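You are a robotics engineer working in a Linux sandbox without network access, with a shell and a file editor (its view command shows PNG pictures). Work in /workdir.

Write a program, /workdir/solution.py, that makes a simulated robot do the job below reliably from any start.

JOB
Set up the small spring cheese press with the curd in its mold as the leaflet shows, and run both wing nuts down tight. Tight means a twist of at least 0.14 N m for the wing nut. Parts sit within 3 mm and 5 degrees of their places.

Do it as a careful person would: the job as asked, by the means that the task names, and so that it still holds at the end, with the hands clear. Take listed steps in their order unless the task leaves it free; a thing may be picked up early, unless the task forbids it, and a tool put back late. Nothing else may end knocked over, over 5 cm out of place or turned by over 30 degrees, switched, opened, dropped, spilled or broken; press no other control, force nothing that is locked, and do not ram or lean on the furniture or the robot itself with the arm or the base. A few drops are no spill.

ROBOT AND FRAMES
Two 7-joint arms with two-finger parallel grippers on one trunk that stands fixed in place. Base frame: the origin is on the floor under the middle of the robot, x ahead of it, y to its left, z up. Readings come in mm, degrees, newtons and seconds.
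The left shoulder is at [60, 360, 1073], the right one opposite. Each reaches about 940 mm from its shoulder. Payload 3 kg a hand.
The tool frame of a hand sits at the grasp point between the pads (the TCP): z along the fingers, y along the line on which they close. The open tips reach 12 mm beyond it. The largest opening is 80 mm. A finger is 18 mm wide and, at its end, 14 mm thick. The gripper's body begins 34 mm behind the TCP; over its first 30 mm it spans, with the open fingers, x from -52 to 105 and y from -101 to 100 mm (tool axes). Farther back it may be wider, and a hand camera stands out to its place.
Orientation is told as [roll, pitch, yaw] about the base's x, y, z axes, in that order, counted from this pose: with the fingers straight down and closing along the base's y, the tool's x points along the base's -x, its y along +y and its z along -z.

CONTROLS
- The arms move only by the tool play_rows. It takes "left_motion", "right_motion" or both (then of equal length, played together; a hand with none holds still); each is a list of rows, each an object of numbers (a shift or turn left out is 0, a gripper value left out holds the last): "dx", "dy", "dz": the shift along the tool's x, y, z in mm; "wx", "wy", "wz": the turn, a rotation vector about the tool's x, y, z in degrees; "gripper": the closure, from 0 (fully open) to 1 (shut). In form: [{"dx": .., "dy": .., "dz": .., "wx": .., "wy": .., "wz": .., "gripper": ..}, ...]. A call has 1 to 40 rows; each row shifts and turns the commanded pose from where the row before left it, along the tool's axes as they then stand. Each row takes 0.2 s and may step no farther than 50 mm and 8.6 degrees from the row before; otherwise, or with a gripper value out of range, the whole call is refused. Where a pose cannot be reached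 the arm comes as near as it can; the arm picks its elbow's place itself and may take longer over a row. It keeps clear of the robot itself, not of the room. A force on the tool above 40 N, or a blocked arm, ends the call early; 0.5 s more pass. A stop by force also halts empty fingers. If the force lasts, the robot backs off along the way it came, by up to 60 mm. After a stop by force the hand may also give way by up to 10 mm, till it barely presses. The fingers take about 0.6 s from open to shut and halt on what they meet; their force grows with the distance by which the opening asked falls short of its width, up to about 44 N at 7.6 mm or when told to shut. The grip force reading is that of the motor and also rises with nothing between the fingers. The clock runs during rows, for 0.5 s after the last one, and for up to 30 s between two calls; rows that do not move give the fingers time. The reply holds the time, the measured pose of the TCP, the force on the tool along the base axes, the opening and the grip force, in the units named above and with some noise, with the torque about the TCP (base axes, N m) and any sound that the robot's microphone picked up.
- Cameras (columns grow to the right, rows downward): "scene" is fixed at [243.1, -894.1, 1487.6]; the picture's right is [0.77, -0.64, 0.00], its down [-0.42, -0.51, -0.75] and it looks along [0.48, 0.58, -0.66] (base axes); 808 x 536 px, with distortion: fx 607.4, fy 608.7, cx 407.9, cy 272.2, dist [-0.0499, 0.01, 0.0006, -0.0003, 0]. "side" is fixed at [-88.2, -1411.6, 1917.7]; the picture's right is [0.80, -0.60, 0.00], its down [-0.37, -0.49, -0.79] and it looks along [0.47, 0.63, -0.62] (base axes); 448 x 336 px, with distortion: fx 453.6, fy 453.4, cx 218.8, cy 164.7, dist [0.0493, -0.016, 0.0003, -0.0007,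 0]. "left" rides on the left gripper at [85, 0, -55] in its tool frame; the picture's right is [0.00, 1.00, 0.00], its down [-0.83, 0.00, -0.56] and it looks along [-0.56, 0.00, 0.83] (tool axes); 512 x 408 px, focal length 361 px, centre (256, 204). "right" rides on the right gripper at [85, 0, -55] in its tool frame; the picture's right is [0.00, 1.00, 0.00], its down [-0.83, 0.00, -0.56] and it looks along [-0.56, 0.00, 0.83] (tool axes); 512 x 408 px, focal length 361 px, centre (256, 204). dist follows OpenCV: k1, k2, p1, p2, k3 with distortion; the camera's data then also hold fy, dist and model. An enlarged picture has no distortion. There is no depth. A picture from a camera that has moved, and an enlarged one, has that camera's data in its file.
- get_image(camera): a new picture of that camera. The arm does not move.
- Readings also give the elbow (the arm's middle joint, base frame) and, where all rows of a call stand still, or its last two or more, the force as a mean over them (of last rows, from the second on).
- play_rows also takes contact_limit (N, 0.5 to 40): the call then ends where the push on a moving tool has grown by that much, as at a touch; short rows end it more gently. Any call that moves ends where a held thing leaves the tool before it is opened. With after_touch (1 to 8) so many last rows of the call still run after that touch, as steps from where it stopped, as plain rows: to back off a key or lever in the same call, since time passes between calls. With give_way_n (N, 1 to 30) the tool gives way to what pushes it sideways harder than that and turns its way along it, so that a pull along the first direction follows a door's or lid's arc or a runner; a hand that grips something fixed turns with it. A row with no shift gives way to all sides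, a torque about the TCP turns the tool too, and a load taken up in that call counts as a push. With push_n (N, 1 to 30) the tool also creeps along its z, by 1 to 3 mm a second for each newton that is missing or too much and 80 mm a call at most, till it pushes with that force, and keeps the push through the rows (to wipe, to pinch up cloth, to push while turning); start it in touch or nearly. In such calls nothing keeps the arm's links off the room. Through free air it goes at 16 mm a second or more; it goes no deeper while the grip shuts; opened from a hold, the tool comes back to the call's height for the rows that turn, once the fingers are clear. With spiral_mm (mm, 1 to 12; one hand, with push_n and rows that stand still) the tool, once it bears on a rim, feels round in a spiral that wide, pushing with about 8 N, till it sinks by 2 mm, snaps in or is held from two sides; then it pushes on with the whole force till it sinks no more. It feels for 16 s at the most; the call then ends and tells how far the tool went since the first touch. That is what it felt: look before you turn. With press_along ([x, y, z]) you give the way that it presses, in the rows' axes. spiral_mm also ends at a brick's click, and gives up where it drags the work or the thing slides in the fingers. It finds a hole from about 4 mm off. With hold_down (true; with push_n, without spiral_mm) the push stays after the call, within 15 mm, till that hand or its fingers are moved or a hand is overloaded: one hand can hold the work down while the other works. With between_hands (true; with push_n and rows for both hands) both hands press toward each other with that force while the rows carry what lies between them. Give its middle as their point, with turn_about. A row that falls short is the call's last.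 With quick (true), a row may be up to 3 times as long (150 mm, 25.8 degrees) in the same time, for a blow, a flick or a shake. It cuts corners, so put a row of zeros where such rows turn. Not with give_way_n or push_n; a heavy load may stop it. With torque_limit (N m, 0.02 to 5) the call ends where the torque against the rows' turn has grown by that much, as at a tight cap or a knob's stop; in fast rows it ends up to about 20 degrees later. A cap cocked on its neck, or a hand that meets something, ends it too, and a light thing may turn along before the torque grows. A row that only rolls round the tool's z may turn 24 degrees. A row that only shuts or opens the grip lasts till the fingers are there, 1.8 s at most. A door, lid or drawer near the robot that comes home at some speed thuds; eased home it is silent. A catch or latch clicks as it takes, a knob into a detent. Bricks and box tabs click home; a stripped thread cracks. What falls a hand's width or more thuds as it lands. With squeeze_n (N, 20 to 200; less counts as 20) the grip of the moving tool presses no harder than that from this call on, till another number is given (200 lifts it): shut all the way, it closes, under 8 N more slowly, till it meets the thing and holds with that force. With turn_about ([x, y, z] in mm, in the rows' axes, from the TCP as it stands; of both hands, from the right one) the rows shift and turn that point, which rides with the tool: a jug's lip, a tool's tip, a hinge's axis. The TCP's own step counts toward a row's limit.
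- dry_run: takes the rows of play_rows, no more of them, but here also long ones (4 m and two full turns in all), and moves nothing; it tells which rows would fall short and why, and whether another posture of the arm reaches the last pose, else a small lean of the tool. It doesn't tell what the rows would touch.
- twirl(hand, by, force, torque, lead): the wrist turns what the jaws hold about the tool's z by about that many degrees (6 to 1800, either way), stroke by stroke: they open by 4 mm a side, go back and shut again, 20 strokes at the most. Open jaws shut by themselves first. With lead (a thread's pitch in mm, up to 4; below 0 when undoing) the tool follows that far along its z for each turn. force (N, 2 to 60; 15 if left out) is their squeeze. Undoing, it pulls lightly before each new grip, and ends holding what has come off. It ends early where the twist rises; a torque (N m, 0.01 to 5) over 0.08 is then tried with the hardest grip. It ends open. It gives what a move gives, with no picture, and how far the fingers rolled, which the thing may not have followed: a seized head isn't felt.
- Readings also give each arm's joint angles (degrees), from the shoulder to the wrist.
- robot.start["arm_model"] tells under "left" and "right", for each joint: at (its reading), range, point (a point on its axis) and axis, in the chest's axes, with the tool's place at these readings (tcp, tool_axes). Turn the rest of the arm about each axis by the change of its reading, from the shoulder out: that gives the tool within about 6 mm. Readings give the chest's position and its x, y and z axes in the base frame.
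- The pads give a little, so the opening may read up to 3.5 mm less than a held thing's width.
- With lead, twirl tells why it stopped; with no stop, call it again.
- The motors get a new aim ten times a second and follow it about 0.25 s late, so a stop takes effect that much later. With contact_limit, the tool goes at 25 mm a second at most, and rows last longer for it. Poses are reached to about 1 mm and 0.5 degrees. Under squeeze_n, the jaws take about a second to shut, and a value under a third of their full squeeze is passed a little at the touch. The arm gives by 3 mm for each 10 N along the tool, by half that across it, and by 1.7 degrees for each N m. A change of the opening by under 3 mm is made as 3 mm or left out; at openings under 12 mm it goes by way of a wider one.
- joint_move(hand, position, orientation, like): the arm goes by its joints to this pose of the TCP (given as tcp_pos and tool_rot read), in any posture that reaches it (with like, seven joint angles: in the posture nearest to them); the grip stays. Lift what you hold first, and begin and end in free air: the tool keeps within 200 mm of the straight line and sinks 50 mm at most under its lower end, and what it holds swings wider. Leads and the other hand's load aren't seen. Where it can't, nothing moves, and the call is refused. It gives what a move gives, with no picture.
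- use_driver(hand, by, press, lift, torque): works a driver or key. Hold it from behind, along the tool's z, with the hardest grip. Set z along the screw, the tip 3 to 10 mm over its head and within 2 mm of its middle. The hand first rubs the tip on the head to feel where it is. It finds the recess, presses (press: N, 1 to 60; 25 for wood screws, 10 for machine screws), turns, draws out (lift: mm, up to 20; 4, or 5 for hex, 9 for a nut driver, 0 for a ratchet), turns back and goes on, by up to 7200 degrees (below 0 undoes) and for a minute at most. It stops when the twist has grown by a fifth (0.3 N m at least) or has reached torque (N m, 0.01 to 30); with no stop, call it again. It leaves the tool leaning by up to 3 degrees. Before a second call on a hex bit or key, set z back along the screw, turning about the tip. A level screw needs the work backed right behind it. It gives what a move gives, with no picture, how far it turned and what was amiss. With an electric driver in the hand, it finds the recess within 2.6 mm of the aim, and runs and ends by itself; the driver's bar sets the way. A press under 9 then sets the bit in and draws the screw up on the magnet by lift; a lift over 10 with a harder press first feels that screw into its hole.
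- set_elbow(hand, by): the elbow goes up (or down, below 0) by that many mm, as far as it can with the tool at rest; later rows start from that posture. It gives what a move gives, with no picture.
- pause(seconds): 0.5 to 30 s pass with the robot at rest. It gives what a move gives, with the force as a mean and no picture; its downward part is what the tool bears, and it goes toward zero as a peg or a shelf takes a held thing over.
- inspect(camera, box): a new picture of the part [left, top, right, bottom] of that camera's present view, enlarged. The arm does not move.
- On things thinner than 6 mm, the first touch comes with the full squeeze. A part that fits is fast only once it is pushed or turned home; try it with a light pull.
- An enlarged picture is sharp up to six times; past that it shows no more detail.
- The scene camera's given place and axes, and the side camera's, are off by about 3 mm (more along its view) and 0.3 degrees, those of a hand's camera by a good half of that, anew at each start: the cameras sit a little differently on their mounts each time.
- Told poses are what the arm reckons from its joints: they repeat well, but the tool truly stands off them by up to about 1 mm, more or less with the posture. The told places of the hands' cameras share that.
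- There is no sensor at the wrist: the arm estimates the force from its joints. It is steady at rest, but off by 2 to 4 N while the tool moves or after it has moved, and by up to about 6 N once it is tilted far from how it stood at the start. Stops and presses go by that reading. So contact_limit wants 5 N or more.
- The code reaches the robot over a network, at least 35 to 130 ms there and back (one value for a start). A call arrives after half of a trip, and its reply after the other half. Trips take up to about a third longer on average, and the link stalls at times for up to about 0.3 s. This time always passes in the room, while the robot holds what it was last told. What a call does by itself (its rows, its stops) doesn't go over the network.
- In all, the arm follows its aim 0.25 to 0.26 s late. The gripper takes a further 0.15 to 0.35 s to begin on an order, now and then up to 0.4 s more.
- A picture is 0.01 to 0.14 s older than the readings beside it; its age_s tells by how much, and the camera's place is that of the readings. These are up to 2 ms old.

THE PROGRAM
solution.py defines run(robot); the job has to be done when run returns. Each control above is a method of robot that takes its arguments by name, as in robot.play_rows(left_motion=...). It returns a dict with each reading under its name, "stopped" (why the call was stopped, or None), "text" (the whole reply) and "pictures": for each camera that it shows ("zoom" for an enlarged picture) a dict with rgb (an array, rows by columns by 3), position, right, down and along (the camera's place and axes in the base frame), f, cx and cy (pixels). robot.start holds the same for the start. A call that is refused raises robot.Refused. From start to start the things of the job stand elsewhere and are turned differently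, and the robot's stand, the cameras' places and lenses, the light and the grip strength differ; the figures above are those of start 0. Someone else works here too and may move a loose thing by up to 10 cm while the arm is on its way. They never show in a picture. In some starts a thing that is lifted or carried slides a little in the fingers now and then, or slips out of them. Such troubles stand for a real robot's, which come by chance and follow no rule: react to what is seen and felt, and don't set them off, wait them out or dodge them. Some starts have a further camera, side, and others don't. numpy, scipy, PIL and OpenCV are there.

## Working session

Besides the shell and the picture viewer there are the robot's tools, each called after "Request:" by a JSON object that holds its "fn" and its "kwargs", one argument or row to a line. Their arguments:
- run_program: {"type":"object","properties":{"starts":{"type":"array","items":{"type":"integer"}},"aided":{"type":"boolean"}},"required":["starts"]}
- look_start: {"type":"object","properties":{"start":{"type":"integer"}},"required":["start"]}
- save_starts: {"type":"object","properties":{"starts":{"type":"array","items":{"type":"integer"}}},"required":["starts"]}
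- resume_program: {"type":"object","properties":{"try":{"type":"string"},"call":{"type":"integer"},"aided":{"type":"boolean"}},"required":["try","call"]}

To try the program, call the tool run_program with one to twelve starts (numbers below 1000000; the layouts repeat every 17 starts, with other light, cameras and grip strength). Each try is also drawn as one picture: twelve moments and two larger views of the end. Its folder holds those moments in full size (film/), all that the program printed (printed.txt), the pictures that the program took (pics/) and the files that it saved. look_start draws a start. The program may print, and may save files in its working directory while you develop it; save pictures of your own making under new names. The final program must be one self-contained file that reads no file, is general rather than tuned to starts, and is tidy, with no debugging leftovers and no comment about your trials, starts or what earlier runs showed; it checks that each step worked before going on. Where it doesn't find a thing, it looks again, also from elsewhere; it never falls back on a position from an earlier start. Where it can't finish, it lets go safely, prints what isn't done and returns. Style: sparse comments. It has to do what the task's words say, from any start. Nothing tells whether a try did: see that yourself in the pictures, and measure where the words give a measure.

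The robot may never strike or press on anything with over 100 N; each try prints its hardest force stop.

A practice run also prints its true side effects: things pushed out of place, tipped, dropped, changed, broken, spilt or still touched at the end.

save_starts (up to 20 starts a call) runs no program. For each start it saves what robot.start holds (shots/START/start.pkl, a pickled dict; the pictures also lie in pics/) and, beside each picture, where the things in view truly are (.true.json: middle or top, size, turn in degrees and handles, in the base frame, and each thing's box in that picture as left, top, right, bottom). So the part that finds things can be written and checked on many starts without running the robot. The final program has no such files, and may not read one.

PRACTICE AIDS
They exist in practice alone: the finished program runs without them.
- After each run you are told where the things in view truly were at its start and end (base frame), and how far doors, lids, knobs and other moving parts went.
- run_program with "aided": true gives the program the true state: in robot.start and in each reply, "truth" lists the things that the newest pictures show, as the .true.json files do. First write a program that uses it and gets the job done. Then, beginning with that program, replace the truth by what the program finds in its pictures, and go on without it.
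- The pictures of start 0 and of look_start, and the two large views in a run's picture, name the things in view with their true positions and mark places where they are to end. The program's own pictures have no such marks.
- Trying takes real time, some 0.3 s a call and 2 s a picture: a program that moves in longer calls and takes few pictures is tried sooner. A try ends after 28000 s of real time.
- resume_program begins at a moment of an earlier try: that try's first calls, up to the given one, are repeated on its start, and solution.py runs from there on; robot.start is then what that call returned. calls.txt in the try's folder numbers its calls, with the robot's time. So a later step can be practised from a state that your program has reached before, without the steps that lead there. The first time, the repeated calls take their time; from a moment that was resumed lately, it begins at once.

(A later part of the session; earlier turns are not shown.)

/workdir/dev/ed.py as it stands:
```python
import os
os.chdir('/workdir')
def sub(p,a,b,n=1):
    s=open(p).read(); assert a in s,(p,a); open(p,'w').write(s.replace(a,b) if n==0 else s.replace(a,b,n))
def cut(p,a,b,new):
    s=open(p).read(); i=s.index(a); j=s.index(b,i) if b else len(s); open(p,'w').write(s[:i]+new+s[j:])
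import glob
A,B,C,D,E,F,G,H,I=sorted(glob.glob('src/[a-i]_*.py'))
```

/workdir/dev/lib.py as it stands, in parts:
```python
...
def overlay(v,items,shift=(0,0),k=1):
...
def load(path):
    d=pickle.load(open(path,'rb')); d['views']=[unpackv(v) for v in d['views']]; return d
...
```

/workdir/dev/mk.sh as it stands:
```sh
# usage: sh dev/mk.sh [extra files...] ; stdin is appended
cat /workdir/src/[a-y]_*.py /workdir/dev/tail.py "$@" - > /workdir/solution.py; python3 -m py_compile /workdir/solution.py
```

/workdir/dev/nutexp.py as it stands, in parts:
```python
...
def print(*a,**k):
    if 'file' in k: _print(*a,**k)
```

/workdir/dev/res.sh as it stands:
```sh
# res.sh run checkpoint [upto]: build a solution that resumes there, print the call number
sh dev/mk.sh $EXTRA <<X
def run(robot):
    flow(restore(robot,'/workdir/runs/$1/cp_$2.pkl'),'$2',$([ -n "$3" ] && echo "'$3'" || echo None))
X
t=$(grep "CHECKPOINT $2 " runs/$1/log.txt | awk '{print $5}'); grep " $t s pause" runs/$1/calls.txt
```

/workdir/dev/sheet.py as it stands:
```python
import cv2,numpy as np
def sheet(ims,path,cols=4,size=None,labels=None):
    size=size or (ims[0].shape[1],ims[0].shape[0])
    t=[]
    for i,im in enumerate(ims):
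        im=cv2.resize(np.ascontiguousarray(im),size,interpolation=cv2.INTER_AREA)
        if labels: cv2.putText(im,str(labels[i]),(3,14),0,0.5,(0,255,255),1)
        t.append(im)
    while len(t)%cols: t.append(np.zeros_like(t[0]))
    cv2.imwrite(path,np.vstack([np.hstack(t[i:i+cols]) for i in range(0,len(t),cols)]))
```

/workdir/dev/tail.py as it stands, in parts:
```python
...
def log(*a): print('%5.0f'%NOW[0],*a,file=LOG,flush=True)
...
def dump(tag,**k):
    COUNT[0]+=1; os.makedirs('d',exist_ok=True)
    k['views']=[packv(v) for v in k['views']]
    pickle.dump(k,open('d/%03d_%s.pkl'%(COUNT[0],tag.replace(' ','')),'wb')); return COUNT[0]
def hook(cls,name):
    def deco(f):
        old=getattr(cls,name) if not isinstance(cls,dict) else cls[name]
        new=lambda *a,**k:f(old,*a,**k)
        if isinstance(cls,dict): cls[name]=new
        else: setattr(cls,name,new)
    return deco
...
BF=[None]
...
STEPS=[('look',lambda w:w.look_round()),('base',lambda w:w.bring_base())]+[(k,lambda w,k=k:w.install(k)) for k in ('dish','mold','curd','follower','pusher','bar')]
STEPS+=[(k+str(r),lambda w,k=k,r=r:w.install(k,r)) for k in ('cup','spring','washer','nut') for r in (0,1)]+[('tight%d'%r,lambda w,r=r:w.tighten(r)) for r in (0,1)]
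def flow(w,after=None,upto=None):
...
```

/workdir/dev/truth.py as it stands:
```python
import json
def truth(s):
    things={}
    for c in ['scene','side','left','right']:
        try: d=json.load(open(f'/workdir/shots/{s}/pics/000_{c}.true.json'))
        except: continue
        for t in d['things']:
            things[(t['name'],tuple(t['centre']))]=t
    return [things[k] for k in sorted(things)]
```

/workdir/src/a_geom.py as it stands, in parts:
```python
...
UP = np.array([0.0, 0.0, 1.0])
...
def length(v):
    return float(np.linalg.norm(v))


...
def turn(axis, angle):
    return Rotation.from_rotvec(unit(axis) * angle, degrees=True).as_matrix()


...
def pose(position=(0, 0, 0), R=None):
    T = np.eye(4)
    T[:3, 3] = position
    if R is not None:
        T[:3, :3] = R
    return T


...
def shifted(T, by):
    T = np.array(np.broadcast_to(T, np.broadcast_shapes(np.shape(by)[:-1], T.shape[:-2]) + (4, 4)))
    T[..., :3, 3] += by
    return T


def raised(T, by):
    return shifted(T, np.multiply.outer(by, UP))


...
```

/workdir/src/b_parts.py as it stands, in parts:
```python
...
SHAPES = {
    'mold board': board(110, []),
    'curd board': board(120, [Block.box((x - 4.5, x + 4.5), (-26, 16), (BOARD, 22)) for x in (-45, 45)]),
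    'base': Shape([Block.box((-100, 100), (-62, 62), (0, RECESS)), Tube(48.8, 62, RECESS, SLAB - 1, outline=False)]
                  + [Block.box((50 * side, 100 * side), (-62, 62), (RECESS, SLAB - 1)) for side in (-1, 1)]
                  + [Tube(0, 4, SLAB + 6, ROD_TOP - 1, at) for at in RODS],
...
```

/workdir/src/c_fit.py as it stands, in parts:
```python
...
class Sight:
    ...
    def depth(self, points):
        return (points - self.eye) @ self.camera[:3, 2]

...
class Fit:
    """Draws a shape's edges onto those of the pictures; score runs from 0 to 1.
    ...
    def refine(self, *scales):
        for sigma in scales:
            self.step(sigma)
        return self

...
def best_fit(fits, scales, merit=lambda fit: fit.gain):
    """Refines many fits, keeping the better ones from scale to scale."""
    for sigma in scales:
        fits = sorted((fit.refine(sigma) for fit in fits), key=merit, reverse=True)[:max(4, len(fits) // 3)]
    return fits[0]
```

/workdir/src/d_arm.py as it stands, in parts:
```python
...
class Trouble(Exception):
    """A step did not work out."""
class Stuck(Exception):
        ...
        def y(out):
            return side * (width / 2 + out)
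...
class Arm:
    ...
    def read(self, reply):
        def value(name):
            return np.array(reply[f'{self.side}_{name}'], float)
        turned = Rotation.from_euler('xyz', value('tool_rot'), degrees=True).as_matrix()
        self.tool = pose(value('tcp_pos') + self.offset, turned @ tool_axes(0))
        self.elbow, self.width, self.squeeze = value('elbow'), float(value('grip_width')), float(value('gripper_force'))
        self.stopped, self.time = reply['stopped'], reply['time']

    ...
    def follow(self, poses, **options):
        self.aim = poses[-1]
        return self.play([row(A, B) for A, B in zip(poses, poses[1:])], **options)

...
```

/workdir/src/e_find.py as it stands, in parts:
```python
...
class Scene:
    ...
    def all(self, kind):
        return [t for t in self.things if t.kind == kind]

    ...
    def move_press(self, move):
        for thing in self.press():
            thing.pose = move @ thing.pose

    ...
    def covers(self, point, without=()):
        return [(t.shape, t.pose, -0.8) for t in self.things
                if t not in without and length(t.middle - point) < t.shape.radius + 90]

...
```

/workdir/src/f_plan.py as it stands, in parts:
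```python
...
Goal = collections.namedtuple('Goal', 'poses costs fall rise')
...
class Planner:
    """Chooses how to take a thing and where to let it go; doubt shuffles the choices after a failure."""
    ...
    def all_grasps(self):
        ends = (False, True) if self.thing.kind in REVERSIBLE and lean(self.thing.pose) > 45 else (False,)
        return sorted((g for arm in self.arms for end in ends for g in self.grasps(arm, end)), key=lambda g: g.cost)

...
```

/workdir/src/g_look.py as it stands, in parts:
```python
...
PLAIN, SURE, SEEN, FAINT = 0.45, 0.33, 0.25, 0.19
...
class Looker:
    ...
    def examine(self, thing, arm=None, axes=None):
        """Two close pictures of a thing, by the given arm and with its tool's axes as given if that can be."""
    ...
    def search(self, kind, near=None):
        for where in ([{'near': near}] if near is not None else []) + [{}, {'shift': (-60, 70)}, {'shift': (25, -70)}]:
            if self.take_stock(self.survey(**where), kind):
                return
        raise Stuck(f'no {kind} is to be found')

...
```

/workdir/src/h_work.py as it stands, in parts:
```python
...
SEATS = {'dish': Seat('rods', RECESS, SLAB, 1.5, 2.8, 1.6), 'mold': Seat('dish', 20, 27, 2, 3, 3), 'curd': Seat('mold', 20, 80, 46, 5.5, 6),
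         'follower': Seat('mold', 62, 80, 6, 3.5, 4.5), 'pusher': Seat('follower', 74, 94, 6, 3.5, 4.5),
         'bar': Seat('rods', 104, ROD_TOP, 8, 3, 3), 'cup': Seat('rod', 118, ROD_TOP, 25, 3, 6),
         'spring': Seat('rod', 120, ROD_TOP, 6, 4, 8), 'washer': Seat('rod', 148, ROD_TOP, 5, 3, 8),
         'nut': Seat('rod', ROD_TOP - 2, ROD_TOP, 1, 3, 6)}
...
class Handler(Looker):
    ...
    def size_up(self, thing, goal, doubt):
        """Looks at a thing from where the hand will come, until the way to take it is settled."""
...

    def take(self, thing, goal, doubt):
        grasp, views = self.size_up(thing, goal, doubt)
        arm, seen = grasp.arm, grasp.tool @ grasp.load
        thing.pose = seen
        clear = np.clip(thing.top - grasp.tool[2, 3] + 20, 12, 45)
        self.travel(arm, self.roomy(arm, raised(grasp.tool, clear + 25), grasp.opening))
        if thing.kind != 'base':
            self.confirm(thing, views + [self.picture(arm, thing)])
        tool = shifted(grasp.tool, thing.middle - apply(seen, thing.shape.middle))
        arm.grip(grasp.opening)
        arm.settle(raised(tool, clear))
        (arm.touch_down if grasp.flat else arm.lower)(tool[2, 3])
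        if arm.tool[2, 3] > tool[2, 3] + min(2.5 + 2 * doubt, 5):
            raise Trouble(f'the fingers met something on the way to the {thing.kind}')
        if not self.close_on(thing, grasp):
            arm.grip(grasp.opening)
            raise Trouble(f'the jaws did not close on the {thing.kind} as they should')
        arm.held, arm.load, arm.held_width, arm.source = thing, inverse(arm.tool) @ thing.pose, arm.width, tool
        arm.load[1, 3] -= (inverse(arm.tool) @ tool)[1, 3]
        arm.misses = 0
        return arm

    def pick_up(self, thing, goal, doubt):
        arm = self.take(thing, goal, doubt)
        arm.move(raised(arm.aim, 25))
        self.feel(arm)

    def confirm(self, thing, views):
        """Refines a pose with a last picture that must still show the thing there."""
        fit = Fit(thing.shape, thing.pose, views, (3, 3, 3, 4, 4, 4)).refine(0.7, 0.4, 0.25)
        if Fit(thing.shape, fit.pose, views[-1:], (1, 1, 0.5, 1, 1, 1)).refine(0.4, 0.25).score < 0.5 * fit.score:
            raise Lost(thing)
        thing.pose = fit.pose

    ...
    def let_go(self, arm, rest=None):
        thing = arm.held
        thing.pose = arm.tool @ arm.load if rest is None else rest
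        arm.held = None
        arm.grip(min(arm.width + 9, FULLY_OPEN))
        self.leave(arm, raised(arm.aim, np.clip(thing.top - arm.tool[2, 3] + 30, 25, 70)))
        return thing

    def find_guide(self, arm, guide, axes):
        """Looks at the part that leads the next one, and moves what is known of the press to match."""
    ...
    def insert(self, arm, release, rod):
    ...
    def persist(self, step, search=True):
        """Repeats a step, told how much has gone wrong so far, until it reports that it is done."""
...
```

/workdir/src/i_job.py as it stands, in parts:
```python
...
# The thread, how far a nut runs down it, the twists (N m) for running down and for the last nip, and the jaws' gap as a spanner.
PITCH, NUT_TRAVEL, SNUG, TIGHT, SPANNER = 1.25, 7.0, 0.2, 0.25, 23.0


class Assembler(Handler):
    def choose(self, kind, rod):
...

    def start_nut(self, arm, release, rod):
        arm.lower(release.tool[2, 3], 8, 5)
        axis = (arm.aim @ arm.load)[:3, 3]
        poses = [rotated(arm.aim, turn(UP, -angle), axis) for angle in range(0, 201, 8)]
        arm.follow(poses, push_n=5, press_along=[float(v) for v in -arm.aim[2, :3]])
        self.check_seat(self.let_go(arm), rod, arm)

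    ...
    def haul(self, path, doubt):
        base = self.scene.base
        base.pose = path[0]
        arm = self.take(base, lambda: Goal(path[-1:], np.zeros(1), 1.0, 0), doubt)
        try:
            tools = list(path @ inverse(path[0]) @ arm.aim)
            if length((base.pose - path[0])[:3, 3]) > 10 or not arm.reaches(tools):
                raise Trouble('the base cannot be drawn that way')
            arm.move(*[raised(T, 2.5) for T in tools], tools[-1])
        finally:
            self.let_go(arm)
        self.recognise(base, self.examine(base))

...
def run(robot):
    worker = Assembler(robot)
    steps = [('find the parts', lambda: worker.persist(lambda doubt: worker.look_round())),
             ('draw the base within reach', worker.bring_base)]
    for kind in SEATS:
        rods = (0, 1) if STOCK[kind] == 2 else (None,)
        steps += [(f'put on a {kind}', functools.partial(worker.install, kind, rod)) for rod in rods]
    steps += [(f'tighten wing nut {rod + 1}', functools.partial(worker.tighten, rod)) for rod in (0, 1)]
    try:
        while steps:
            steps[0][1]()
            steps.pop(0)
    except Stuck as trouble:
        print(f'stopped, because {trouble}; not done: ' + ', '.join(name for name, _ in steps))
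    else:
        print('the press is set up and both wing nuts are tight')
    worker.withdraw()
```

```bash
cd /workdir; grep -v "elbow raised" runs/039_start66/log.txt | sed "s/ q \[.*//" | grep -v "plan\|grip\|lowered" | cut -c1-170 | head -90
```

```text
    0 == dish
  215   guide #1 rod 0.70 [ 639.1 -148.8  903.4] y-30 l0.1 moved [ 0.01  0.32 -1.53] 
  229   guide #2 rod 0.70 [ 767.6 -223.8  903.8] y-30 l0.2 moved [-1.41  0.3  -1.04] 
  246   recognise #3 dish 0.65 [835.5 187.  756.3] y0 l0.2 mid [835.5 187.  767.3] moved [0.1 0.3 1.6]
  249   confirm moved [ 0.1  -0.12 -0.37]
  257   feel #5 dish 0.41 shift [-2.86  0.13  0.35] turn [-1.8 -2.8 -1.8] w 3.2 34.6
  271   feel #6 dish 0.73 shift [ 1.87  0.3  -2.02] turn [2.9 3.9 2.7] w 2.7 34.4
  275   feel #7 dish 0.70 shift [ 0.34  0.21 -0.27] turn [-0.1 -0.  -0.1] w 2.7 35.1
  287   recognise #8 dish 0.59 [596.6 -32.7 747.9] y-120 l0.6 mid [596.6 -32.8 758.9] moved [ 1.6  1.  -3.3]
  297   guide #9 rod 0.63 [ 639.4 -149.9  904.9] y-30 l0.3 moved [ 0.88 -1.37  1.3 ] 
  302   guide #10 rod 0.68 [ 769.2 -224.7  904.9] y-30 l0.2 moved [ 1.11 -0.69  1.31] 
  309   recognise #11 dish 0.67 [596.9 -34.  746. ] y-120 l0.2 mid [596.9 -34.  757. ] moved [ 0.3 -1.2 -1.8]
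  312   confirm moved [ 0.11 -0.02 -0.43]
  323   feel #13 dish 0.60 shift [-0.86 -0.45  0.36] turn [0.1 0.1 0. ] w 3.6 34.7
  330   feel #14 dish 0.65 shift [ 0.63 -0.29 -0.51] turn [0.  0.1 0. ] w 3.6 35.1
  345   seatfit #15 dish 0.70 [ 704.8 -188.4  761.6] y-120 l0.1
  345   seated True dish [ 0.45 -1.12  0.16] lean 0.1
  345 TEST unmoved
  352   seatfit #16 base 0.63 [ 704.5 -186.9  745.4] y-30 l0.0
  358   seatfit #17 dish 0.68 [ 704.7 -188.6  761.3] y-30 l0.2
  358   seated True dish [ 0.35 -1.3  -0.11] lean 0.2
  358 base [ 704.3 -187.3  745.4] y-30 l0.0 True
  358 == mold
  364   guide #18 dish 0.69 [ 704.4 -188.2  761.8] y-30 l0.1 moved [-0.28  0.44  0.53] 
  370   recognise #19 mold 0.46 [781.8  45.8 758. ] y-0 l0.2 mid [781.7  45.8 788. ] moved [ 0.9 -0.3 -0.1]
  373   confirm moved [ 0.01  0.01 -0.13]
  384   feel #21 mold 0.59 shift [ 0.33 -0.06 -0.44] turn [ 0.   0.1 -0. ] w 58.9 35.3
  391   feel #22 mold 0.52 shift [ 0.02 -0.02 -0.01] turn [ 0.  0. -0.] w 58.9 34.5
  405   seatfit #23 mold 0.33 [ 705.3 -188.4  765.6] y-15 l0.0
  405   recognise #24 mold 0.32 [ 705.4 -188.4  765.5] y-15 l0.1 mid [ 705.4 -188.5  795.5] moved [ 0.1 -0.  -0.1]
  405   seated True mold [ 1.05 -0.27 -0.45] lean 0.1
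  405 TEST moved
  411   seatfit #25 base 0.19 [ 724.2 -197.   745.9] y-26 l0.0
  411 SEARCH base [ 727.17 -196.5   745.94]
  446   recognise #26 base 0.61 [ 704.  -186.6  745.4] y-30 l0.0 mid [ 704.  -186.6  824.6] moved [-0.3 -0.2  0. ]
  453   seatfit #27 mold 0.40 [ 704.9 -187.7  765.6] y-30 l0.1
  453   seated True mold [0.52 0.17 0.17] lean 0.1
  453 base [ 704.  -186.6  745.4] y-30 l0.0 True
  453 == curd
  461   guide #28 mold 0.55 [ 704.6 -188.1  765.5] y-30 l0.1 moved [-0.32 -0.32 -0.09] 
  468   recognise #29 curd 0.54 [ 839.5 -385.1  756.8] y0 l0.6 mid [ 839.4 -385.3  777.7] moved [-0.4 -0.  -0.9]
  471   confirm moved [ 0.01  0.15 -0.47]
  479   CURD True 44.5 1.9
  481   feel #31 curd 0.43 shift [ 1.76 -0.09 -1.35] turn [-0.2  0.3  0. ] w 44.5 2.0
  485     STOP r [ 716.  -318.   860.6] y106 s4.1 err [  12.1 -131.9   -8.6] F [1.9, 0.3, 0.5] M 0.16 w 43.9 0.1
  485 TROUBLE stopped in row 14 (right hand): the held thing left the tool; the commanded pose is now the measured one
  492 SEARCH curd [ 716.67 -320.1   745.39]
  522   recognise #32 curd 0.40 [ 866.7 -287.7  768.8] y-86 l86.0 mid [ 845.8 -289.1  770.3] moved [ 1.1 -0.4  0.4]
  528   confirm moved [ 0.14 -0.05 -0.26]
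  538   CURD True 44.6 2.5
  540   feel #34 curd 0.82 shift [ 0.31 -0.42  3.  ] turn [-0.4 10.9  0.7] w 44.6 2.6
  551   feel #35 curd 0.91 shift [-0.6  -0.08  0.43] turn [-1.1  0.   0.8] w 44.6 2.6
  565   recognise #36 curd 0.14 [ 638.1 -300.8  752.4] y-156 l17.5 mid [ 637.2 -294.6  772.4] moved [ 7.3 -9.6 -1. ]
  565 TROUBLE the curd is not where it was
  569 SEARCH curd [ 633.99 -292.78  754.28]
  591   guide #37 mold 0.51 [ 704.8 -187.9  765.3] y-30 l0.2 moved [ 0.25  0.12 -0.16] 
  597   recognise #38 curd 0.27 [ 637.2 -297.   746. ] y-0 l2.3 mid [ 637.4 -297.9  767. ] moved [-0.2 -0.3 -1.4]
  601   confirm moved [-0.08  0.53 -1.91]
  610     STOP r [ 637.6 -298.4  784.2] y105 s2.4 err [ 0.2 -0.2  1.1] F [0.9, 0.9, 1.5] M 0.0 w 43.2 3.6
  612   CURD True 43.2 4.1
  613   feel #40 curd 0.51 shift [-1.65 -0.37  0.5 ] turn [ 0.9 -1.7 -1.3] w 43.0 3.8
  617   feel #41 curd 0.53 shift [-0.7  -0.    0.64] turn [ 0.3  0.1 -2.1] w 43.0 4.2
  632   seatfit #42 curd 0.87 [ 704.5 -190.7  763.5] y0 l0.2
  632   seated True curd [-0.36 -2.8  -1.68] lean 0.2
  632 TEST unmoved
  638   seatfit #43 base 0.64 [ 704.  -186.3  745.1] y-30 l0.0
  644   seatfit #44 curd 0.79 [ 704.6 -190.4  763.5] y-30 l0.4
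  644   seated True curd [-0.2  -2.49 -1.68] lean 0.4
  644 TEST moved
  651   seatfit #45 base 0.29 [ 723.3 -197.3  745.1] y-30 l0.0
  651 SEARCH base [ 727.09 -196.44  745.14]
  691   recognise #46 base 0.60 [ 704.1 -186.5  745.4] y-30 l0.0 mid [ 704.1 -186.5  824.6] moved [ 0.  -0.1 -0. ]
  697   seatfit #47 curd 0.51 [ 703.4 -190.1  766.9] y-30 l0.4
  697   seated True curd [-1.54 -2.44  1.5 ] lean 0.4
  697 base [ 704.1 -186.5  745.4] y-30 l0.0 True
  697 == follower
  710   guide #48 mold 0.60 [ 704.1 -190.2  765.5] y-30 l0.2 moved [-0.86 -2.57 -0.03] 
  716   recognise #49 follower 0.50 [ 922.8 -423.8  746.3] y-0 l0.3 mid [ 922.7 -423.8  761.8] moved [-0.7 -0.6 -1.1]
  719   confirm moved [ 0.17  0.14 -0.58]
  728   feel #51 follower 0.64 shift [ 0.01 -0.02  0.01] turn [-0.  -0.3 -0. ] w 14.8 34.9
  737   feel #52 follower 0.70 shift [-0.1   0.05  0.02] turn [-0.1 -0.  -0.1] w 14.8 35.0
  754   seatfit #53 follower 0.59 [ 704.3 -189.9  806.3] y30 l0.2
  754   seated True follower [ 0.2   0.33 -1.06] lean 0.2
  756 CHECKPOINT follower time 755.6 real 713
  756 == pusher
  762   guide #54 follower 0.69 [ 704.6 -190.5  807.5] y30 l0.1 moved [ 0.26 -0.58  1.19] 
  770   recognise #55 pusher 0.66 [ 819.5 -484.9  757.7] y-0 l0.1 mid [ 819.6 -484.9  772.7] moved [ 0.5 -0.7 -1.4]
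  773   confirm moved [-0.02 -0.05 -0.17]
  781   feel #57 pusher 0.82 shift [ 0.16  0.02 -0.56] turn [-0.1 -0.   0. ] w 45.9 35.3
  790   feel #58 pusher 0.75 shift [ 0.11 -0.01 -0.08] turn [ 0.1 -0.  -0. ] w 45.7 34.9
```

```bash
cd /workdir; ls shots | head -3; f=$(ls shots/0/pics/*scene*.true.json shots/0/*scene*.true.json 2>/dev/null | head -1); python3 -c "
import json,sys
d=json.load(open('$f'))
for t in (d if isinstance(d,list) else d.get('things',d)): print(t)
" | cut -c1-330 | head -8; ls runs/039_start66 runs/039_start66/film; ls runs/039_start66/pics | head -5
```

```text
0
1
10
{'name': 'spring press base', 'centre': [811.0, -206.0, 825.0], 'size': [200.0, 124.0, 160.0], 'yaw': -97.0, 'tilt': 0, 'foot_top_z': [745.0, 904.0], 'box': [354, 164, 466, 296]}
{'name': 'whey dish', 'centre': [860.0, 161.0, 768.0], 'size': [96.0, 96.0, 22.0], 'yaw': 178.0, 'tilt': 0, 'foot_top_z': [757.0, 779.0], 'box': [300, 144, 343, 174]}
{'name': 'cheese mold', 'centre': [747.0, 54.0, 787.0], 'size': [59.0, 58.0, 60.0], 'yaw': 94.0, 'tilt': 0, 'foot_top_z': [757.0, 817.0], 'box': [287, 170, 319, 210]}
{'name': 'drained curd', 'centre': [839.0, -385.0, 778.0], 'size': [50.0, 50.0, 42.0], 'yaw': -90.0, 'tilt': 0, 'foot_top_z': [757.0, 799.0], 'box': [471, 266, 502, 301]}
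{'name': 'maple follower', 'centre': [926.0, -537.0, 761.0], 'size': [51.0, 50.0, 32.0], 'yaw': 36.0, 'tilt': 0, 'foot_top_z': [745.0, 777.0], 'box': [570, 307, 602, 333]}
{'name': 'walnut pusher', 'centre': [839.0, -550.0, 772.0], 'size': [47.0, 47.0, 30.0], 'yaw': -90.0, 'tilt': 0, 'foot_top_z': [757.0, 787.0], 'box': [544, 324, 578, 359]}
{'name': 'oak crossbar', 'centre': [755.0, -465.0, 774.0], 'size': [192.0, 32.0, 14.0], 'yaw': -90.0, 'tilt': 0, 'foot_top_z': [767.0, 781.0], 'box': [437, 296, 538, 379]}
{'name': 'spring cup', 'centre': [643.0, 162.0, 762.0], 'size': [25.0, 25.0, 11.0], 'yaw': -107.0, 'tilt': 0, 'foot_top_z': [757.0, 768.0], 'box': [229, 190, 242, 201]}
runs/039_start66:
calls.txt
cp_bar.pkl
cp_follower.pkl
cp_pusher.pkl
d
film
film.png
log.txt
pics
printed.txt
solution.py

runs/039_start66/film:
00_0s.png
01_29s.png
02_84s.png
03_113s.png
04_150s.png
05_208s.png
06_270s.png
07_374s.png
08_466s.png
09_584s.png
10_804s.png
11_865s.png
176_zoom.json
176_zoom.png
179_zoom.json
179_zoom.png
185_zoom.json
```

```bash
cd /workdir; cat > dev/seatstat.py <<'X'
import glob,re,sys,numpy as np
np.set_printoptions(precision=1,suppress=True,linewidth=200)
for f in sorted(glob.glob('runs/0[3-9][0-9]_*/log.txt')):
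    if int(f[5:8])<int(sys.argv[1]): continue
    d={}; rel=None; yaw={}
    for l in open(f):
        m=re.search(r'seated True (\w+) \[(.*)\]',l)
        if m and m[1] in('dish','mold','curd','follower','pusher','bar'): d[m[1]]=np.array(m[2].split(),float)[:2]; yaw[m[1]]=last
        m=re.search(r'grip [\d.]+ ([lr]) \[.*?\] y(-?\d+) s([\d.]+)',l)
        if m: last=(m[1],int(m[2]),float(m[3]))
    if 'pusher' in d and 'dish' in d and len(d)>=5:
        def tool(k):
            a=np.radians(yaw[k][1]); return np.array([[np.cos(a),np.sin(a)],[-np.sin(a),np.cos(a)]])@d[k]
        print(f[5:16],' '.join('%s %s'%(k[:2],tool(k)) for k in ('dish','mold','curd','follower','pusher')),'s%.0f'%yaw['dish'][2],'| tot mold %.1f curd %.1f push %.1f'%tuple(np.linalg.norm(x) for x in (d['dish']+d['mold'],d['dish']+d['mold']+d['curd'],d['dish']+d['mold']+d['follower']+d['pusher'])))
X
python3 dev/seatstat.py 30
```

```text
030_start34 di [0.2 0.5] mo [ 0.5 -0.7] cu [-1.  -1.9] fo [-0.5  0.1] pu [-0.8  0.3] s4 | tot mold 0.6 curd 1.9 push 0.5
030_start39 di [-0.2 -1.1] mo [-0.9 -0.5] cu [-2.5  0.4] fo [-1.  -0.4] pu [-0.4 -1. ] s4 | tot mold 0.6 curd 2.9 push 2.6
030_start41 di [ 0.4 -0.8] mo [ 0.9 -0.2] cu [-2.3 -0.5] fo [-0.   0.1] pu [0.1 0.4] s3 | tot mold 1.3 curd 2.5 push 0.9
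030_start46 di [1.  0.9] mo [ 0.2 -0.5] cu [-2.5 -0.6] fo [ 0.6 -0.2] pu [-0.9 -0.8] s8 | tot mold 1.6 curd 1.7 push 3.4
030_start47 di [-0.1  1.2] mo [1.1 1. ] cu [-3.6 -0.5] fo [-0.7 -0.7] pu [-0.3  0.7] s3 | tot mold 1.8 curd 1.9 push 0.9
030_start50 di [-0.6  1.2] mo [-0.4  0.9] cu [-2.2 -1. ] fo [-0.1 -0.2] pu [-0.2 -0.5] s3 | tot mold 2.3 curd 3.8 push 1.8
034_start53 di [-1.5  1.1] mo [ 0.5 -0.1] cu [-2.5  0.1] fo [ 0.5 -0.1] pu [-0.8 -0.2] s3 | tot mold 1.3 curd 3.8 push 0.7
034_start54 di [-0.4 -0.7] mo [0.4 0.9] cu [-2.8 -0.4] fo [ 0.6 -0.2] pu [0.1 0.6] s0 | tot mold 0.6 curd 2.9 push 0.4
034_start55 di [-0.5  0.3] mo [-0.3  0.1] cu [-0.3  0.8] fo [-0.4 -0.5] pu [0.6 0.2] s4 | tot mold 0.8 curd 1.6 push 0.9
034_start56 di [1.6 0.3] mo [-0.7 -1.4] cu [-2.1 -0.7] fo [-0.7  0.2] pu [-1.2  0. ] s4 | tot mold 2.6 curd 4.8 push 2.3
036_start51 di [ 1.6 -0.8] mo [0.7 0. ] cu [-3.5  0.3] fo [0.1 0.2] pu [ 0.1 -0.2] s4 | tot mold 2.4 curd 2.3 push 2.3
036_start57 di [ 0.5 -0.8] mo [ 1.6 -0.4] cu [-2.6 -0.1] fo [-0.4 -0.9] pu [ 0.3 -0.5] s43 | tot mold 2.3 curd 0.4 push 3.2
036_start58 di [ 0.8 -1.8] mo [-1.  -0.6] cu [-2.8  0.3] fo [ 0.2 -0.2] pu [0.7 0.2] s4 | tot mold 2.8 curd 4.9 push 2.1
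036_start59 di [0.6 1.1] mo [0.5 0.3] cu [-3.4 -0.4] fo [-0.7 -0. ] pu [ 0.3 -0.5] s4 | tot mold 1.8 curd 2.0 push 1.8
036_start60 di [ 1.6 -0.3] mo [0.3 0.1] cu [-2.2 -0.4] fo [ 0.9 -0.1] pu [1.1 0.5] s0 | tot mold 1.9 curd 2.0 push 1.5
038_start61 di [-0.6 -1. ] mo [-0.3 -0. ] cu [-2.2 -1.3] fo [-0.7  0. ] pu [-1.1 -0.1] s3 | tot mold 1.2 curd 3.6 push 0.6
038_start63 di [ 1.1 -0.5] mo [1.3 0.8] cu [-1.5 -1.6] fo [ 0.4 -0.1] pu [0.  0.2] s0 | tot mold 2.3 curd 2.3 push 2.4
038_start64 di [-1.1 -0.4] mo [ 0.1 -0. ] cu [-2.9  1.2] fo [ 0.2 -0.1] pu [ 0.5 -0. ] s4 | tot mold 1.1 curd 3.3 push 0.7
038_start65 di [ 1.2 -1.4] mo [0.4 0.2] cu [-2.7  1.8] fo [-0.6 -0. ] pu [-1.6 -0.4] s4 | tot mold 2.2 curd 4.0 push 1.4
038_start67 di [ 1.1 -1.1] mo [-0.9 -0.8] cu [-0.3  2. ] fo [ 0.2 -0.3] pu [0.6 0.8] s4 | tot mold 1.7 curd 0.4 push 1.6
039_start66 di [ 0.7 -1.2] mo [0.5 0.2] cu [-2.1  2. ] fo [-0.4  0. ] pu [ 0.3 -0.5] s0 | tot mold 1.4 curd 3.6 push 1.5
```

```bash
cd /workdir; python3 -c "
import cv2
im=cv2.imread('runs/039_start66/film.png'); print(im.shape)
h=im.shape[0]; cv2.imwrite('/tmp/a.png',im[int(h*0.52):])
"
```

```text
(1000, 1280, 3)
```

View /tmp/a.png

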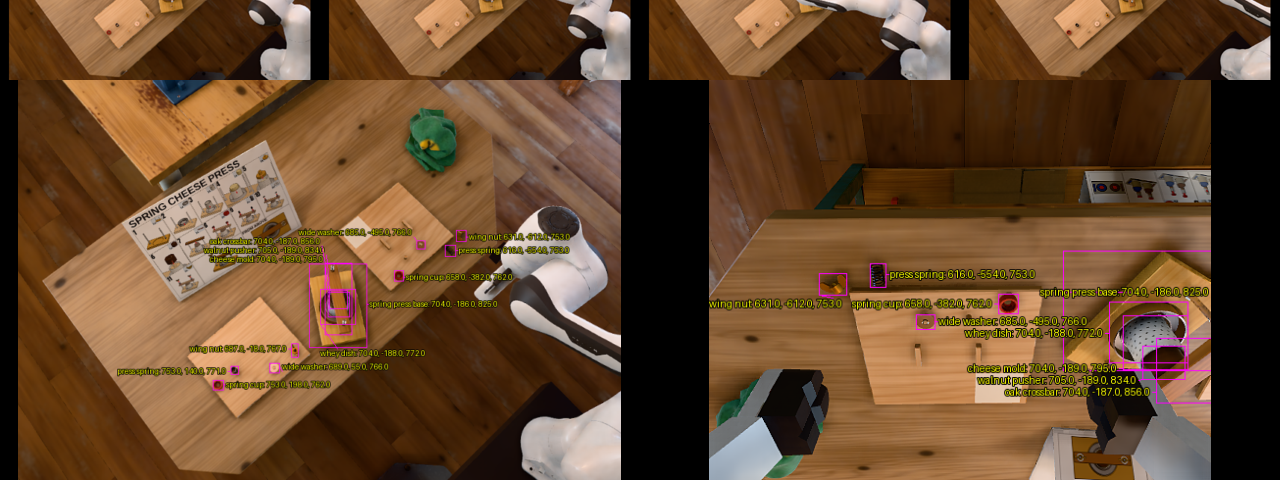

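```bash
cd /workdir; cat > /tmp/s.py <<'X'
import sys; sys.path.insert(0,'/workdir/dev')
from lib import *
ims=[]
for run in ['039_start66','038_start65','036_start59','036_start51']:
    f=sorted(glob.glob(f'runs/{run}/d/*_seat_curd.pkl'))[0]; d=load(f)
    for v in d['views']:
        im=overlay(v,[(SHAPES[d['kind']],d['pose'])]); ims.append(cv2.resize(im,(448,357),interpolation=cv2.INTER_AREA))
        print(run,d['pose'][:3,3].round(1),v.eye.round(0))
cv2.imwrite('/tmp/show.png',np.vstack([np.hstack(ims[i:i+4]) for i in (0,4)]))
X
python3 /tmp/s.py
```

```text
039_start66 [ 704.5 -190.7  763.5] [ 683. -248.  962.]
039_start66 [ 704.5 -190.7  763.5] [ 751. -235.  961.]
038_start65 [ 687.8 -101.2  763.4] [ 715. -143.  955.]
038_start65 [ 687.8 -101.2  763.4] [ 646. -135.  955.]
036_start59 [ 718.1 -165.8  762.8] [ 653. -177.  959.]
036_start59 [ 718.1 -165.8  762.8] [ 678. -112.  958.]
036_start51 [ 709.3 -178.5  765. ] [ 662. -145.  958.]
036_start51 [ 709.3 -178.5  765. ] [ 660. -213.  959.]
```

View /tmp/show.png

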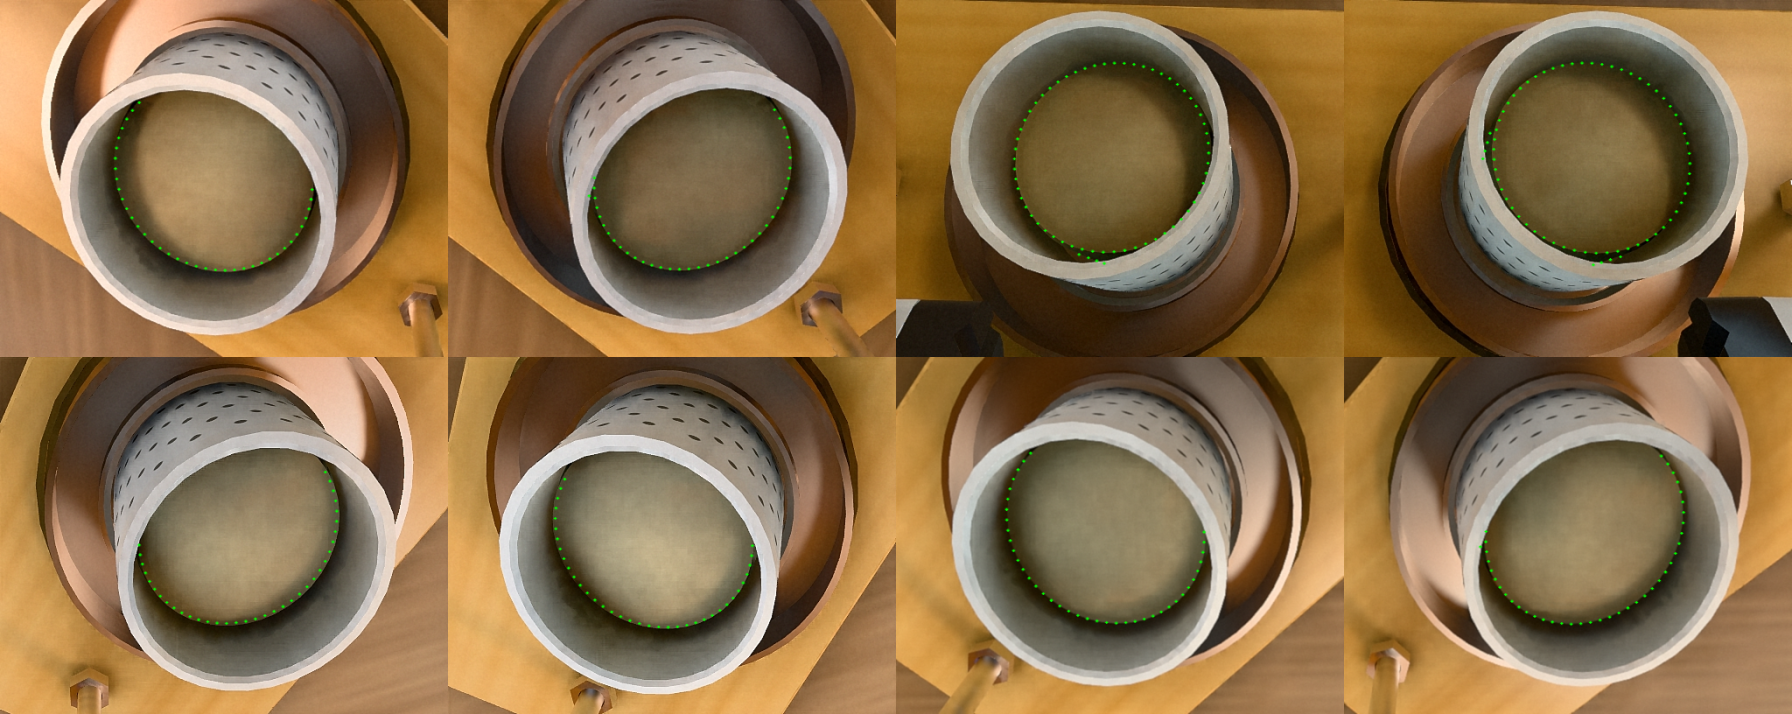

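```bash
cd /workdir; cat dev/lib.py | head -50; cat > /tmp/s.py <<'X'
import sys; sys.path.insert(0,'/workdir/dev')
from lib import *
run='runs/039_start66'
for n in (16,25,26,43,45,46):
    d=load(glob.glob(f'{run}/d/{n:03d}_*.pkl')[0]); views=d['views']
    base=pose([704,-186.6,745.4],turn(UP,-30))
    cov=[(SHAPES['dish'],raised(base,16),-0.8)]+([(SHAPES['mold'],raised(base,20),-0.8)] if n>16 else [])
    for v in views: v.covers=v.covers[:1]+cov
    for zl in (0.02,2):
      b=Fit(SHAPES['base'],base,views,(4,4,zl,0.001,0.001,3)).refine(2,1.2,0.7,0.5,0.4)
      out=[]
      for k,foot in (('dish',16),('mold',20))[:1+(n>16)]:
        for sl in (0.4,0.01):
          f=Fit(SHAPES[k],raised(b.pose,foot),views,(3,3,0.02,0.01,0.01,0.01),sl).refine(1.2,0.7,0.5,0.4)
          out.append('%s %.2f %s'%(k,f.score,(f.pose-b.pose)[:2,3].round(2)))
      print(n,'base %.2f'%b.score,b.pose[:3,3].round(1),*out,'px %.2f'%(views[0].depth(base[:3,3])/views[0].f))
X
python3 /tmp/s.py
```

```text
import glob,sys,pickle
sys.path.insert(0,'/workdir/dev')
for _f in sorted(glob.glob('/workdir/src/[a-y]_*.py')): exec(compile(open(_f).read(),_f,'exec'))
from sheet import sheet
def mkview(c,covers=()):
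    cam=pose(c['position'],Rotation.from_matrix(np.c_[c['right'],c['down'],c['along']]).as_matrix())
    return View(c['rgb'],cam,c['f'],(c['cx']-0.5,c['cy']-0.5),covers)
def overlay(v,items,shift=(0,0),k=1):
    im=v.rgb[...,::-1].copy()
    if k!=1: im=cv2.resize(im,None,fx=k,fy=k,interpolation=cv2.INTER_CUBIC)
    for shape,T in items:
        P,u,n=v.outline(shape,T)
        if not len(P): continue
        u=u+np.array(shift)*(v.f/v.depth(P))[:,None]
        for a in (u+0.5)*k-0.5: cv2.circle(im,(int(a[0]*16),int(a[1]*16)),16,(0,255,0),-1,cv2.LINE_AA,4)
    return im
def unpack(d): return View(d['rgb'],d['camera'],d['f'],d['centre'],[(fingers(round(d["width"])),d['tool'],0.7)])
from truth import truth
KIND={'cheese mold':'mold','drained curd':'curd','maple follower':'follower','oak crossbar':'bar','press spring':'spring','spring cup':'cup','spring press base':'base','walnut pusher':'pusher','whey dish':'dish','wide washer':'washer','wing nut':'nut','cheese mold board':'mold board','curd board':'curd board'}
def unpack2(p,mount):
    tool=p['camera']@inverse(CAMERA)
    return View(p['rgb'],shifted(p['camera'],tool[:3,:3]@mount),p['f'],p['centre'],[(fingers(round(p["width"])),tool,0.7)])
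def survey_views(s):
    d=pickle.load(open(f'/workdir/data/s{s}.pkl','rb'))
    return [unpack2(p,d['mount'][p['side']]) for p in d['survey']]
def unpackv(p):
    cov=[(SHAPES[k] if isinstance(k,str) else fingers(round(k)),T,m) for k,T,m in p['covers']]
    return View(cv2.imdecode(p['png'],1),p['camera'],p['f'],p['centre'],cov)
def load(path):
    d=pickle.load(open(path,'rb')); d['views']=[unpackv(v) for v in d['views']]; return d
def ps(T): return '%s y%.0f l%.1f'%(np.round(T[:3,3],1),bearing(T[:3,0]),lean(T))
def ts(T): return '%s y%.0f s%.1f'%(np.round(T[:3,3],1),wrap(twist(T)),slant(T))
np.set_printoptions(precision=2,suppress=True,linewidth=200)
16 base 0.53 [ 704.6 -186.9  745.4] dish 0.40 [-0.13 -1.38] dish 0.39 [ 0.06 -1.31] px 0.97
16 base 0.53 [ 704.5 -186.9  745.9] dish 0.40 [-0.11 -1.36] dish 0.39 [ 0.14 -1.18] px 0.97
25 base 0.42 [ 704.6 -187.2  745.4] dish 0.39 [ 0.17 -0.91] dish 0.39 [ 0.11 -0.94] mold 0.49 [ 0.54 -1.37] mold 0.48 [ 0.54 -1.44] px 0.94
25 base 0.42 [ 704.5 -187.1  746. ] dish 0.39 [ 0.2  -0.94] dish 0.39 [ 0.19 -0.99] mold 0.49 [ 0.57 -1.37] mold 0.48 [ 0.54 -1.34] px 0.94
26 base 0.48 [ 704.  -186.7  745.4] dish 0.35 [ 0.2  -0.87] dish 0.34 [ 0.23 -0.91] mold 0.47 [ 0.75 -1.31] mold 0.45 [ 0.92 -1.29] px 0.98
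26 base 0.49 [ 704.  -186.6  746.1] dish 0.35 [ 0.21 -0.9 ] dish 0.36 [ 0.23 -0.9 ] mold 0.48 [ 0.71 -1.26] mold 0.48 [ 0.71 -1.28] px 0.98
43 base 0.53 [ 704.  -186.3  745.4] dish 0.33 [ 0.33 -1.46] dish 0.33 [ 0.34 -1.41] mold 0.26 [0.22 0.56] mold 0.26 [0.27 0.56] px 0.96
43 base 0.53 [ 704.1 -186.4  746.2] dish 0.33 [ 0.27 -1.44] dish 0.33 [ 0.23 -1.39] mold 0.26 [0.07 0.52] mold 0.26 [0.16 0.56] px 0.96
45 base 0.48 [ 703.8 -186.7  745.4] dish 0.36 [ 0.36 -1.05] dish 0.35 [ 0.39 -1.06] mold 0.46 [ 0.   -2.92] mold 0.45 [-0.06 -2.84] px 0.98
45 base 0.48 [ 703.9 -186.7  745.3] dish 0.36 [ 0.35 -1.05] dish 0.35 [ 0.37 -1.04] mold 0.46 [ 0.01 -2.98] mold 0.45 [-0.18 -2.83] px 0.98
46 base 0.48 [ 704.  -186.6  745.4] dish 0.35 [ 0.26 -1.02] dish 0.35 [ 0.3  -0.96] mold 0.45 [-0.2  -2.73] mold 0.45 [-0.18 -2.71] px 0.98
46 base 0.48 [ 704.  -186.6  745.5] dish 0.35 [ 0.27 -1.04] dish 0.35 [ 0.29 -0.97] mold 0.46 [-0.18 -2.74] mold 0.45 [-0.19 -2.7 ] px 0.98
```

```bash
cd /workdir; cat > /tmp/e.py <<'X'
exec(open('/workdir/dev/ed.py').read())
sub(H,'''    def take(self, thing, goal, doubt):
        grasp, views = self.size_up(thing, goal, doubt)
        arm, seen''','''    def take(self, thing, grasp, views, doubt):
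        arm, seen''')
sub(H,'''        if thing.kind != 'base':
            self.confirm(''','''        if thing.kind != 'base' and not thing.placed:
            self.confirm(''')
sub(H,"arm = self.take(thing, goal, doubt)","arm = self.take(thing, *self.size_up(thing, goal, doubt), doubt)")
sub(I,"arm = self.take(base, lambda: Goal(path[-1:], np.zeros(1), 1.0, 0), doubt)","arm = self.take(base, *self.size_up(base, lambda: Goal(path[-1:], np.zeros(1), 1.0, 0), doubt), doubt)")
sub(I,'''    def start_nut(self''','''    def off_centre(self, thing):
        """How far a part stands off the middle of the base, the two being measured in the same pictures."""
        base, scales = self.scene.base, (2.0, 1.2, 0.7, 0.5)
        views = self.examine(base)
        middle = Fit(base.shape, base.pose, views, (4, 4, 1, 0.001, 0.001, 3)).refine(*scales)
        starts = [shifted(middle.pose, (x, y, SEATS[thing.kind].foot)) for x, y in itertools.product((0, -2, 2), repeat=2)]
        fit = best_fit([Fit(thing.shape, T, views, (3, 3, 0.02, 0.01, 0.01, 0.01)) for T in starts], scales[1:])
        if min(middle.score, fit.score) < SURE:
            raise Trouble(f'the {thing.kind} does not show clearly on the base')
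        return (fit.pose - middle.pose)[:3, 3] * (1 - UP)

    def centre_mold(self):
        """The play of the dish and that of the mold may add up; the filled mold is then slid back to the middle."""
        mold, filling = self.scene.all('mold')[0], self.scene.all('curd') + self.scene.all('follower')

        def step(doubt):
            off = self.off_centre(mold) if doubt < 1 else np.zeros(3)
            grasps = Planner(self.scene, self.arms, mold, None, doubt).all_grasps() if length(off) > OFF_CENTRE else []
            if not grasps:
                return True
            shift = self.find_guide(grasps[0].arm, mold, grasps[0].tool[:3, :3])
            self.scene.move_press(pose(shift))
            arm = self.take(mold, grasps[0]._replace(tool=shifted(grasps[0].tool, shift)), [], doubt)
            try:
                aim = shifted(arm.aim, -off.clip(-4, 4))
                arm.follow([arm.aim, aim, aim], contact_limit=10)
            finally:
                self.let_go(arm)
            for thing in filling:
                thing.pose = shifted(thing.pose, -off)
            return doubt > 0.2
        self.persist(step)

    def start_nut(self''')
sub(I,'''PITCH, NUT_TRAVEL, SNUG, TIGHT, SPANNER = 1.25, 7.0, 0.2, 0.25, 23.0
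''','''PITCH, NUT_TRAVEL, SNUG, TIGHT, SPANNER = 1.25, 7.0, 0.2, 0.25, 23.0
# How far the mold may stand off the middle of the base.
OFF_CENTRE = 1.3
''')
sub(I,'''for rod in rods]
''','''for rod in rods]
        if kind == 'follower':
            steps.append(('centre the mold', worker.centre_mold))
''')
sub('dev/tail.py',"STEPS+=[(k+str(r)","STEPS.insert(6,('centre',lambda w:w.centre_mold()))\nSTEPS+=[(k+str(r)")
open('dev/tail.py','a').write('''@hook(Assembler,'off_centre')
def _(old,w,thing):
    BF[0]=None; r=None
    try:
        r=old(w,thing); return r
    finally:
        if BF[0]: log('  OFF #%d'%dump('off_'+thing.kind,kind=thing.kind,before=thing.pose,pose=BF[0].pose,score=BF[0].score,views=BF[0].views),r,'%.2f'%BF[0].score)
''')
X
python3 /tmp/e.py; sh dev/res.sh 038_start63 follower bar
```

```text
380 530.2 s pause
```

```bash
cd /workdir; grep -n "TROUBLE\|CHECKPOINT follower" runs/038_start63/log.txt runs/036_start58/log.txt runs/034_start56/log.txt runs/036_start51/log.txt| cut -c1-150
```

```text
runs/038_start63/log.txt:130:  447 TROUBLE stopped in row 1 (right hand): the held thing left the tool; the commanded pose is now the measured one
runs/038_start63/log.txt:162:  530 CHECKPOINT follower time 530.2 real 530
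runs/036_start58/log.txt:173:  514 CHECKPOINT follower time 514.0 real 611
runs/036_start58/log.txt:336:  928 TROUBLE the spring does not sit right
runs/034_start56/log.txt:41:  140 TROUBLE stopped in row 4 (right hand): the held thing left the tool; the commanded pose is now the measured one
runs/034_start56/log.txt:89:  328 TROUBLE stopped in row 4 (left hand): the held thing left the tool; the commanded pose is now the measured one
runs/034_start56/log.txt:146:  489 TROUBLE stopped in row 1 (right hand): the held thing left the tool; the commanded pose is now the measured one
runs/034_start56/log.txt:178:  561 CHECKPOINT follower time 561.3 real 736
runs/034_start56/log.txt:338:  980 TROUBLE stopped in row 11 (right hand): the held thing left the tool; the commanded pose is now the measured one
runs/036_start51/log.txt:78:  297 TROUBLE the dish is not where it was
runs/036_start51/log.txt:164:  532 TROUBLE no hand can take the follower where it lies
runs/036_start51/log.txt:215:  672 CHECKPOINT follower time 672.4 real 800
```

```bash
cd /workdir; sh dev/res.sh 036_start58 follower bar
```

```text
394 514.0 s pause
```

Request:
{"fn": "resume_program", "kwargs": {
  "try": "036_start58",
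  "call": 394
}}

```text
start 58: the program ran to its end; ended at 719 s after 150 calls; force stops 0; side effects: none; picture: runs/040_start58/film.png
truly, at the start (base frame, mm): spring press base middle [734.0, -189.0, 825.0], turned -12.0 degrees; whey dish middle [816.0, 252.0, 765.0], turned -6.0 degrees; cheese mold middle [753.0, 102.0, 787.0], turned -82.0 degrees; drained curd middle [839.0, -335.0, 778.0], turned -90.0 degrees; maple follower middle [913.0, -507.0, 761.0], turned -11.0 degrees; walnut pusher middle [926.0, -419.0, 760.0], turned -30.0 degrees; oak crossbar middle [755.0, -415.0, 774.0], turned -90.0 degrees; spring cup middle [690.0, 193.0, 762.0], turned -87.0 degrees; press spring middle [646.0, 205.0, 771.0], turned -168.0 degrees; wide washer middle [633.0, 126.0, 766.0], turned -82.0 degrees; spring cup middle [658.0, -321.0, 762.0], turned -23.0 degrees; press spring middle [679.0, -523.0, 771.0], turned -158.0 degrees; wide washer middle [685.0, -445.0, 766.0], turned -90.0 degrees; wing nut middle [679.0, 49.0, 765.0], turned 76.0 degrees; wing nut middle [631.0, -444.0, 755.0], turned 3.0 degrees; cheese mold board middle [703.0, 166.0, 758.0], turned -82.0 degrees
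truly, at the end (base frame, mm): spring press base middle [696.0, -96.0, 825.0], turned -49.0 degrees; whey dish middle [696.0, -96.0, 772.0], turned -12.0 degrees; cheese mold middle [697.0, -95.0, 795.0], turned -88.0 degrees; drained curd middle [695.0, -95.0, 786.0], turned -100.0 degrees; maple follower middle [696.0, -95.0, 823.0], turned 88.0 degrees; walnut pusher middle [696.0, -95.0, 834.0], turned 86.0 degrees; oak crossbar middle [696.0, -96.0, 856.0], turned -50.0 degrees; spring cup middle [690.0, 193.0, 762.0], turned -87.0 degrees; press spring middle [646.0, 205.0, 771.0], turned -168.0 degrees; wide washer middle [633.0, 126.0, 766.0], turned -82.0 degrees; spring cup middle [658.0, -321.0, 762.0], turned -23.0 degrees; press spring middle [679.0, -523.0, 771.0], turned -158.0 degrees; wide washer middle [685.0, -445.0, 766.0], turned -90.0 degrees; wing nut middle [639.0, 58.0, 767.0], turned 115.0 degrees; wing nut middle [631.0, -444.0, 755.0], turned 3.0 degrees
real 619 sim 719 cpu 30 rss 274
```

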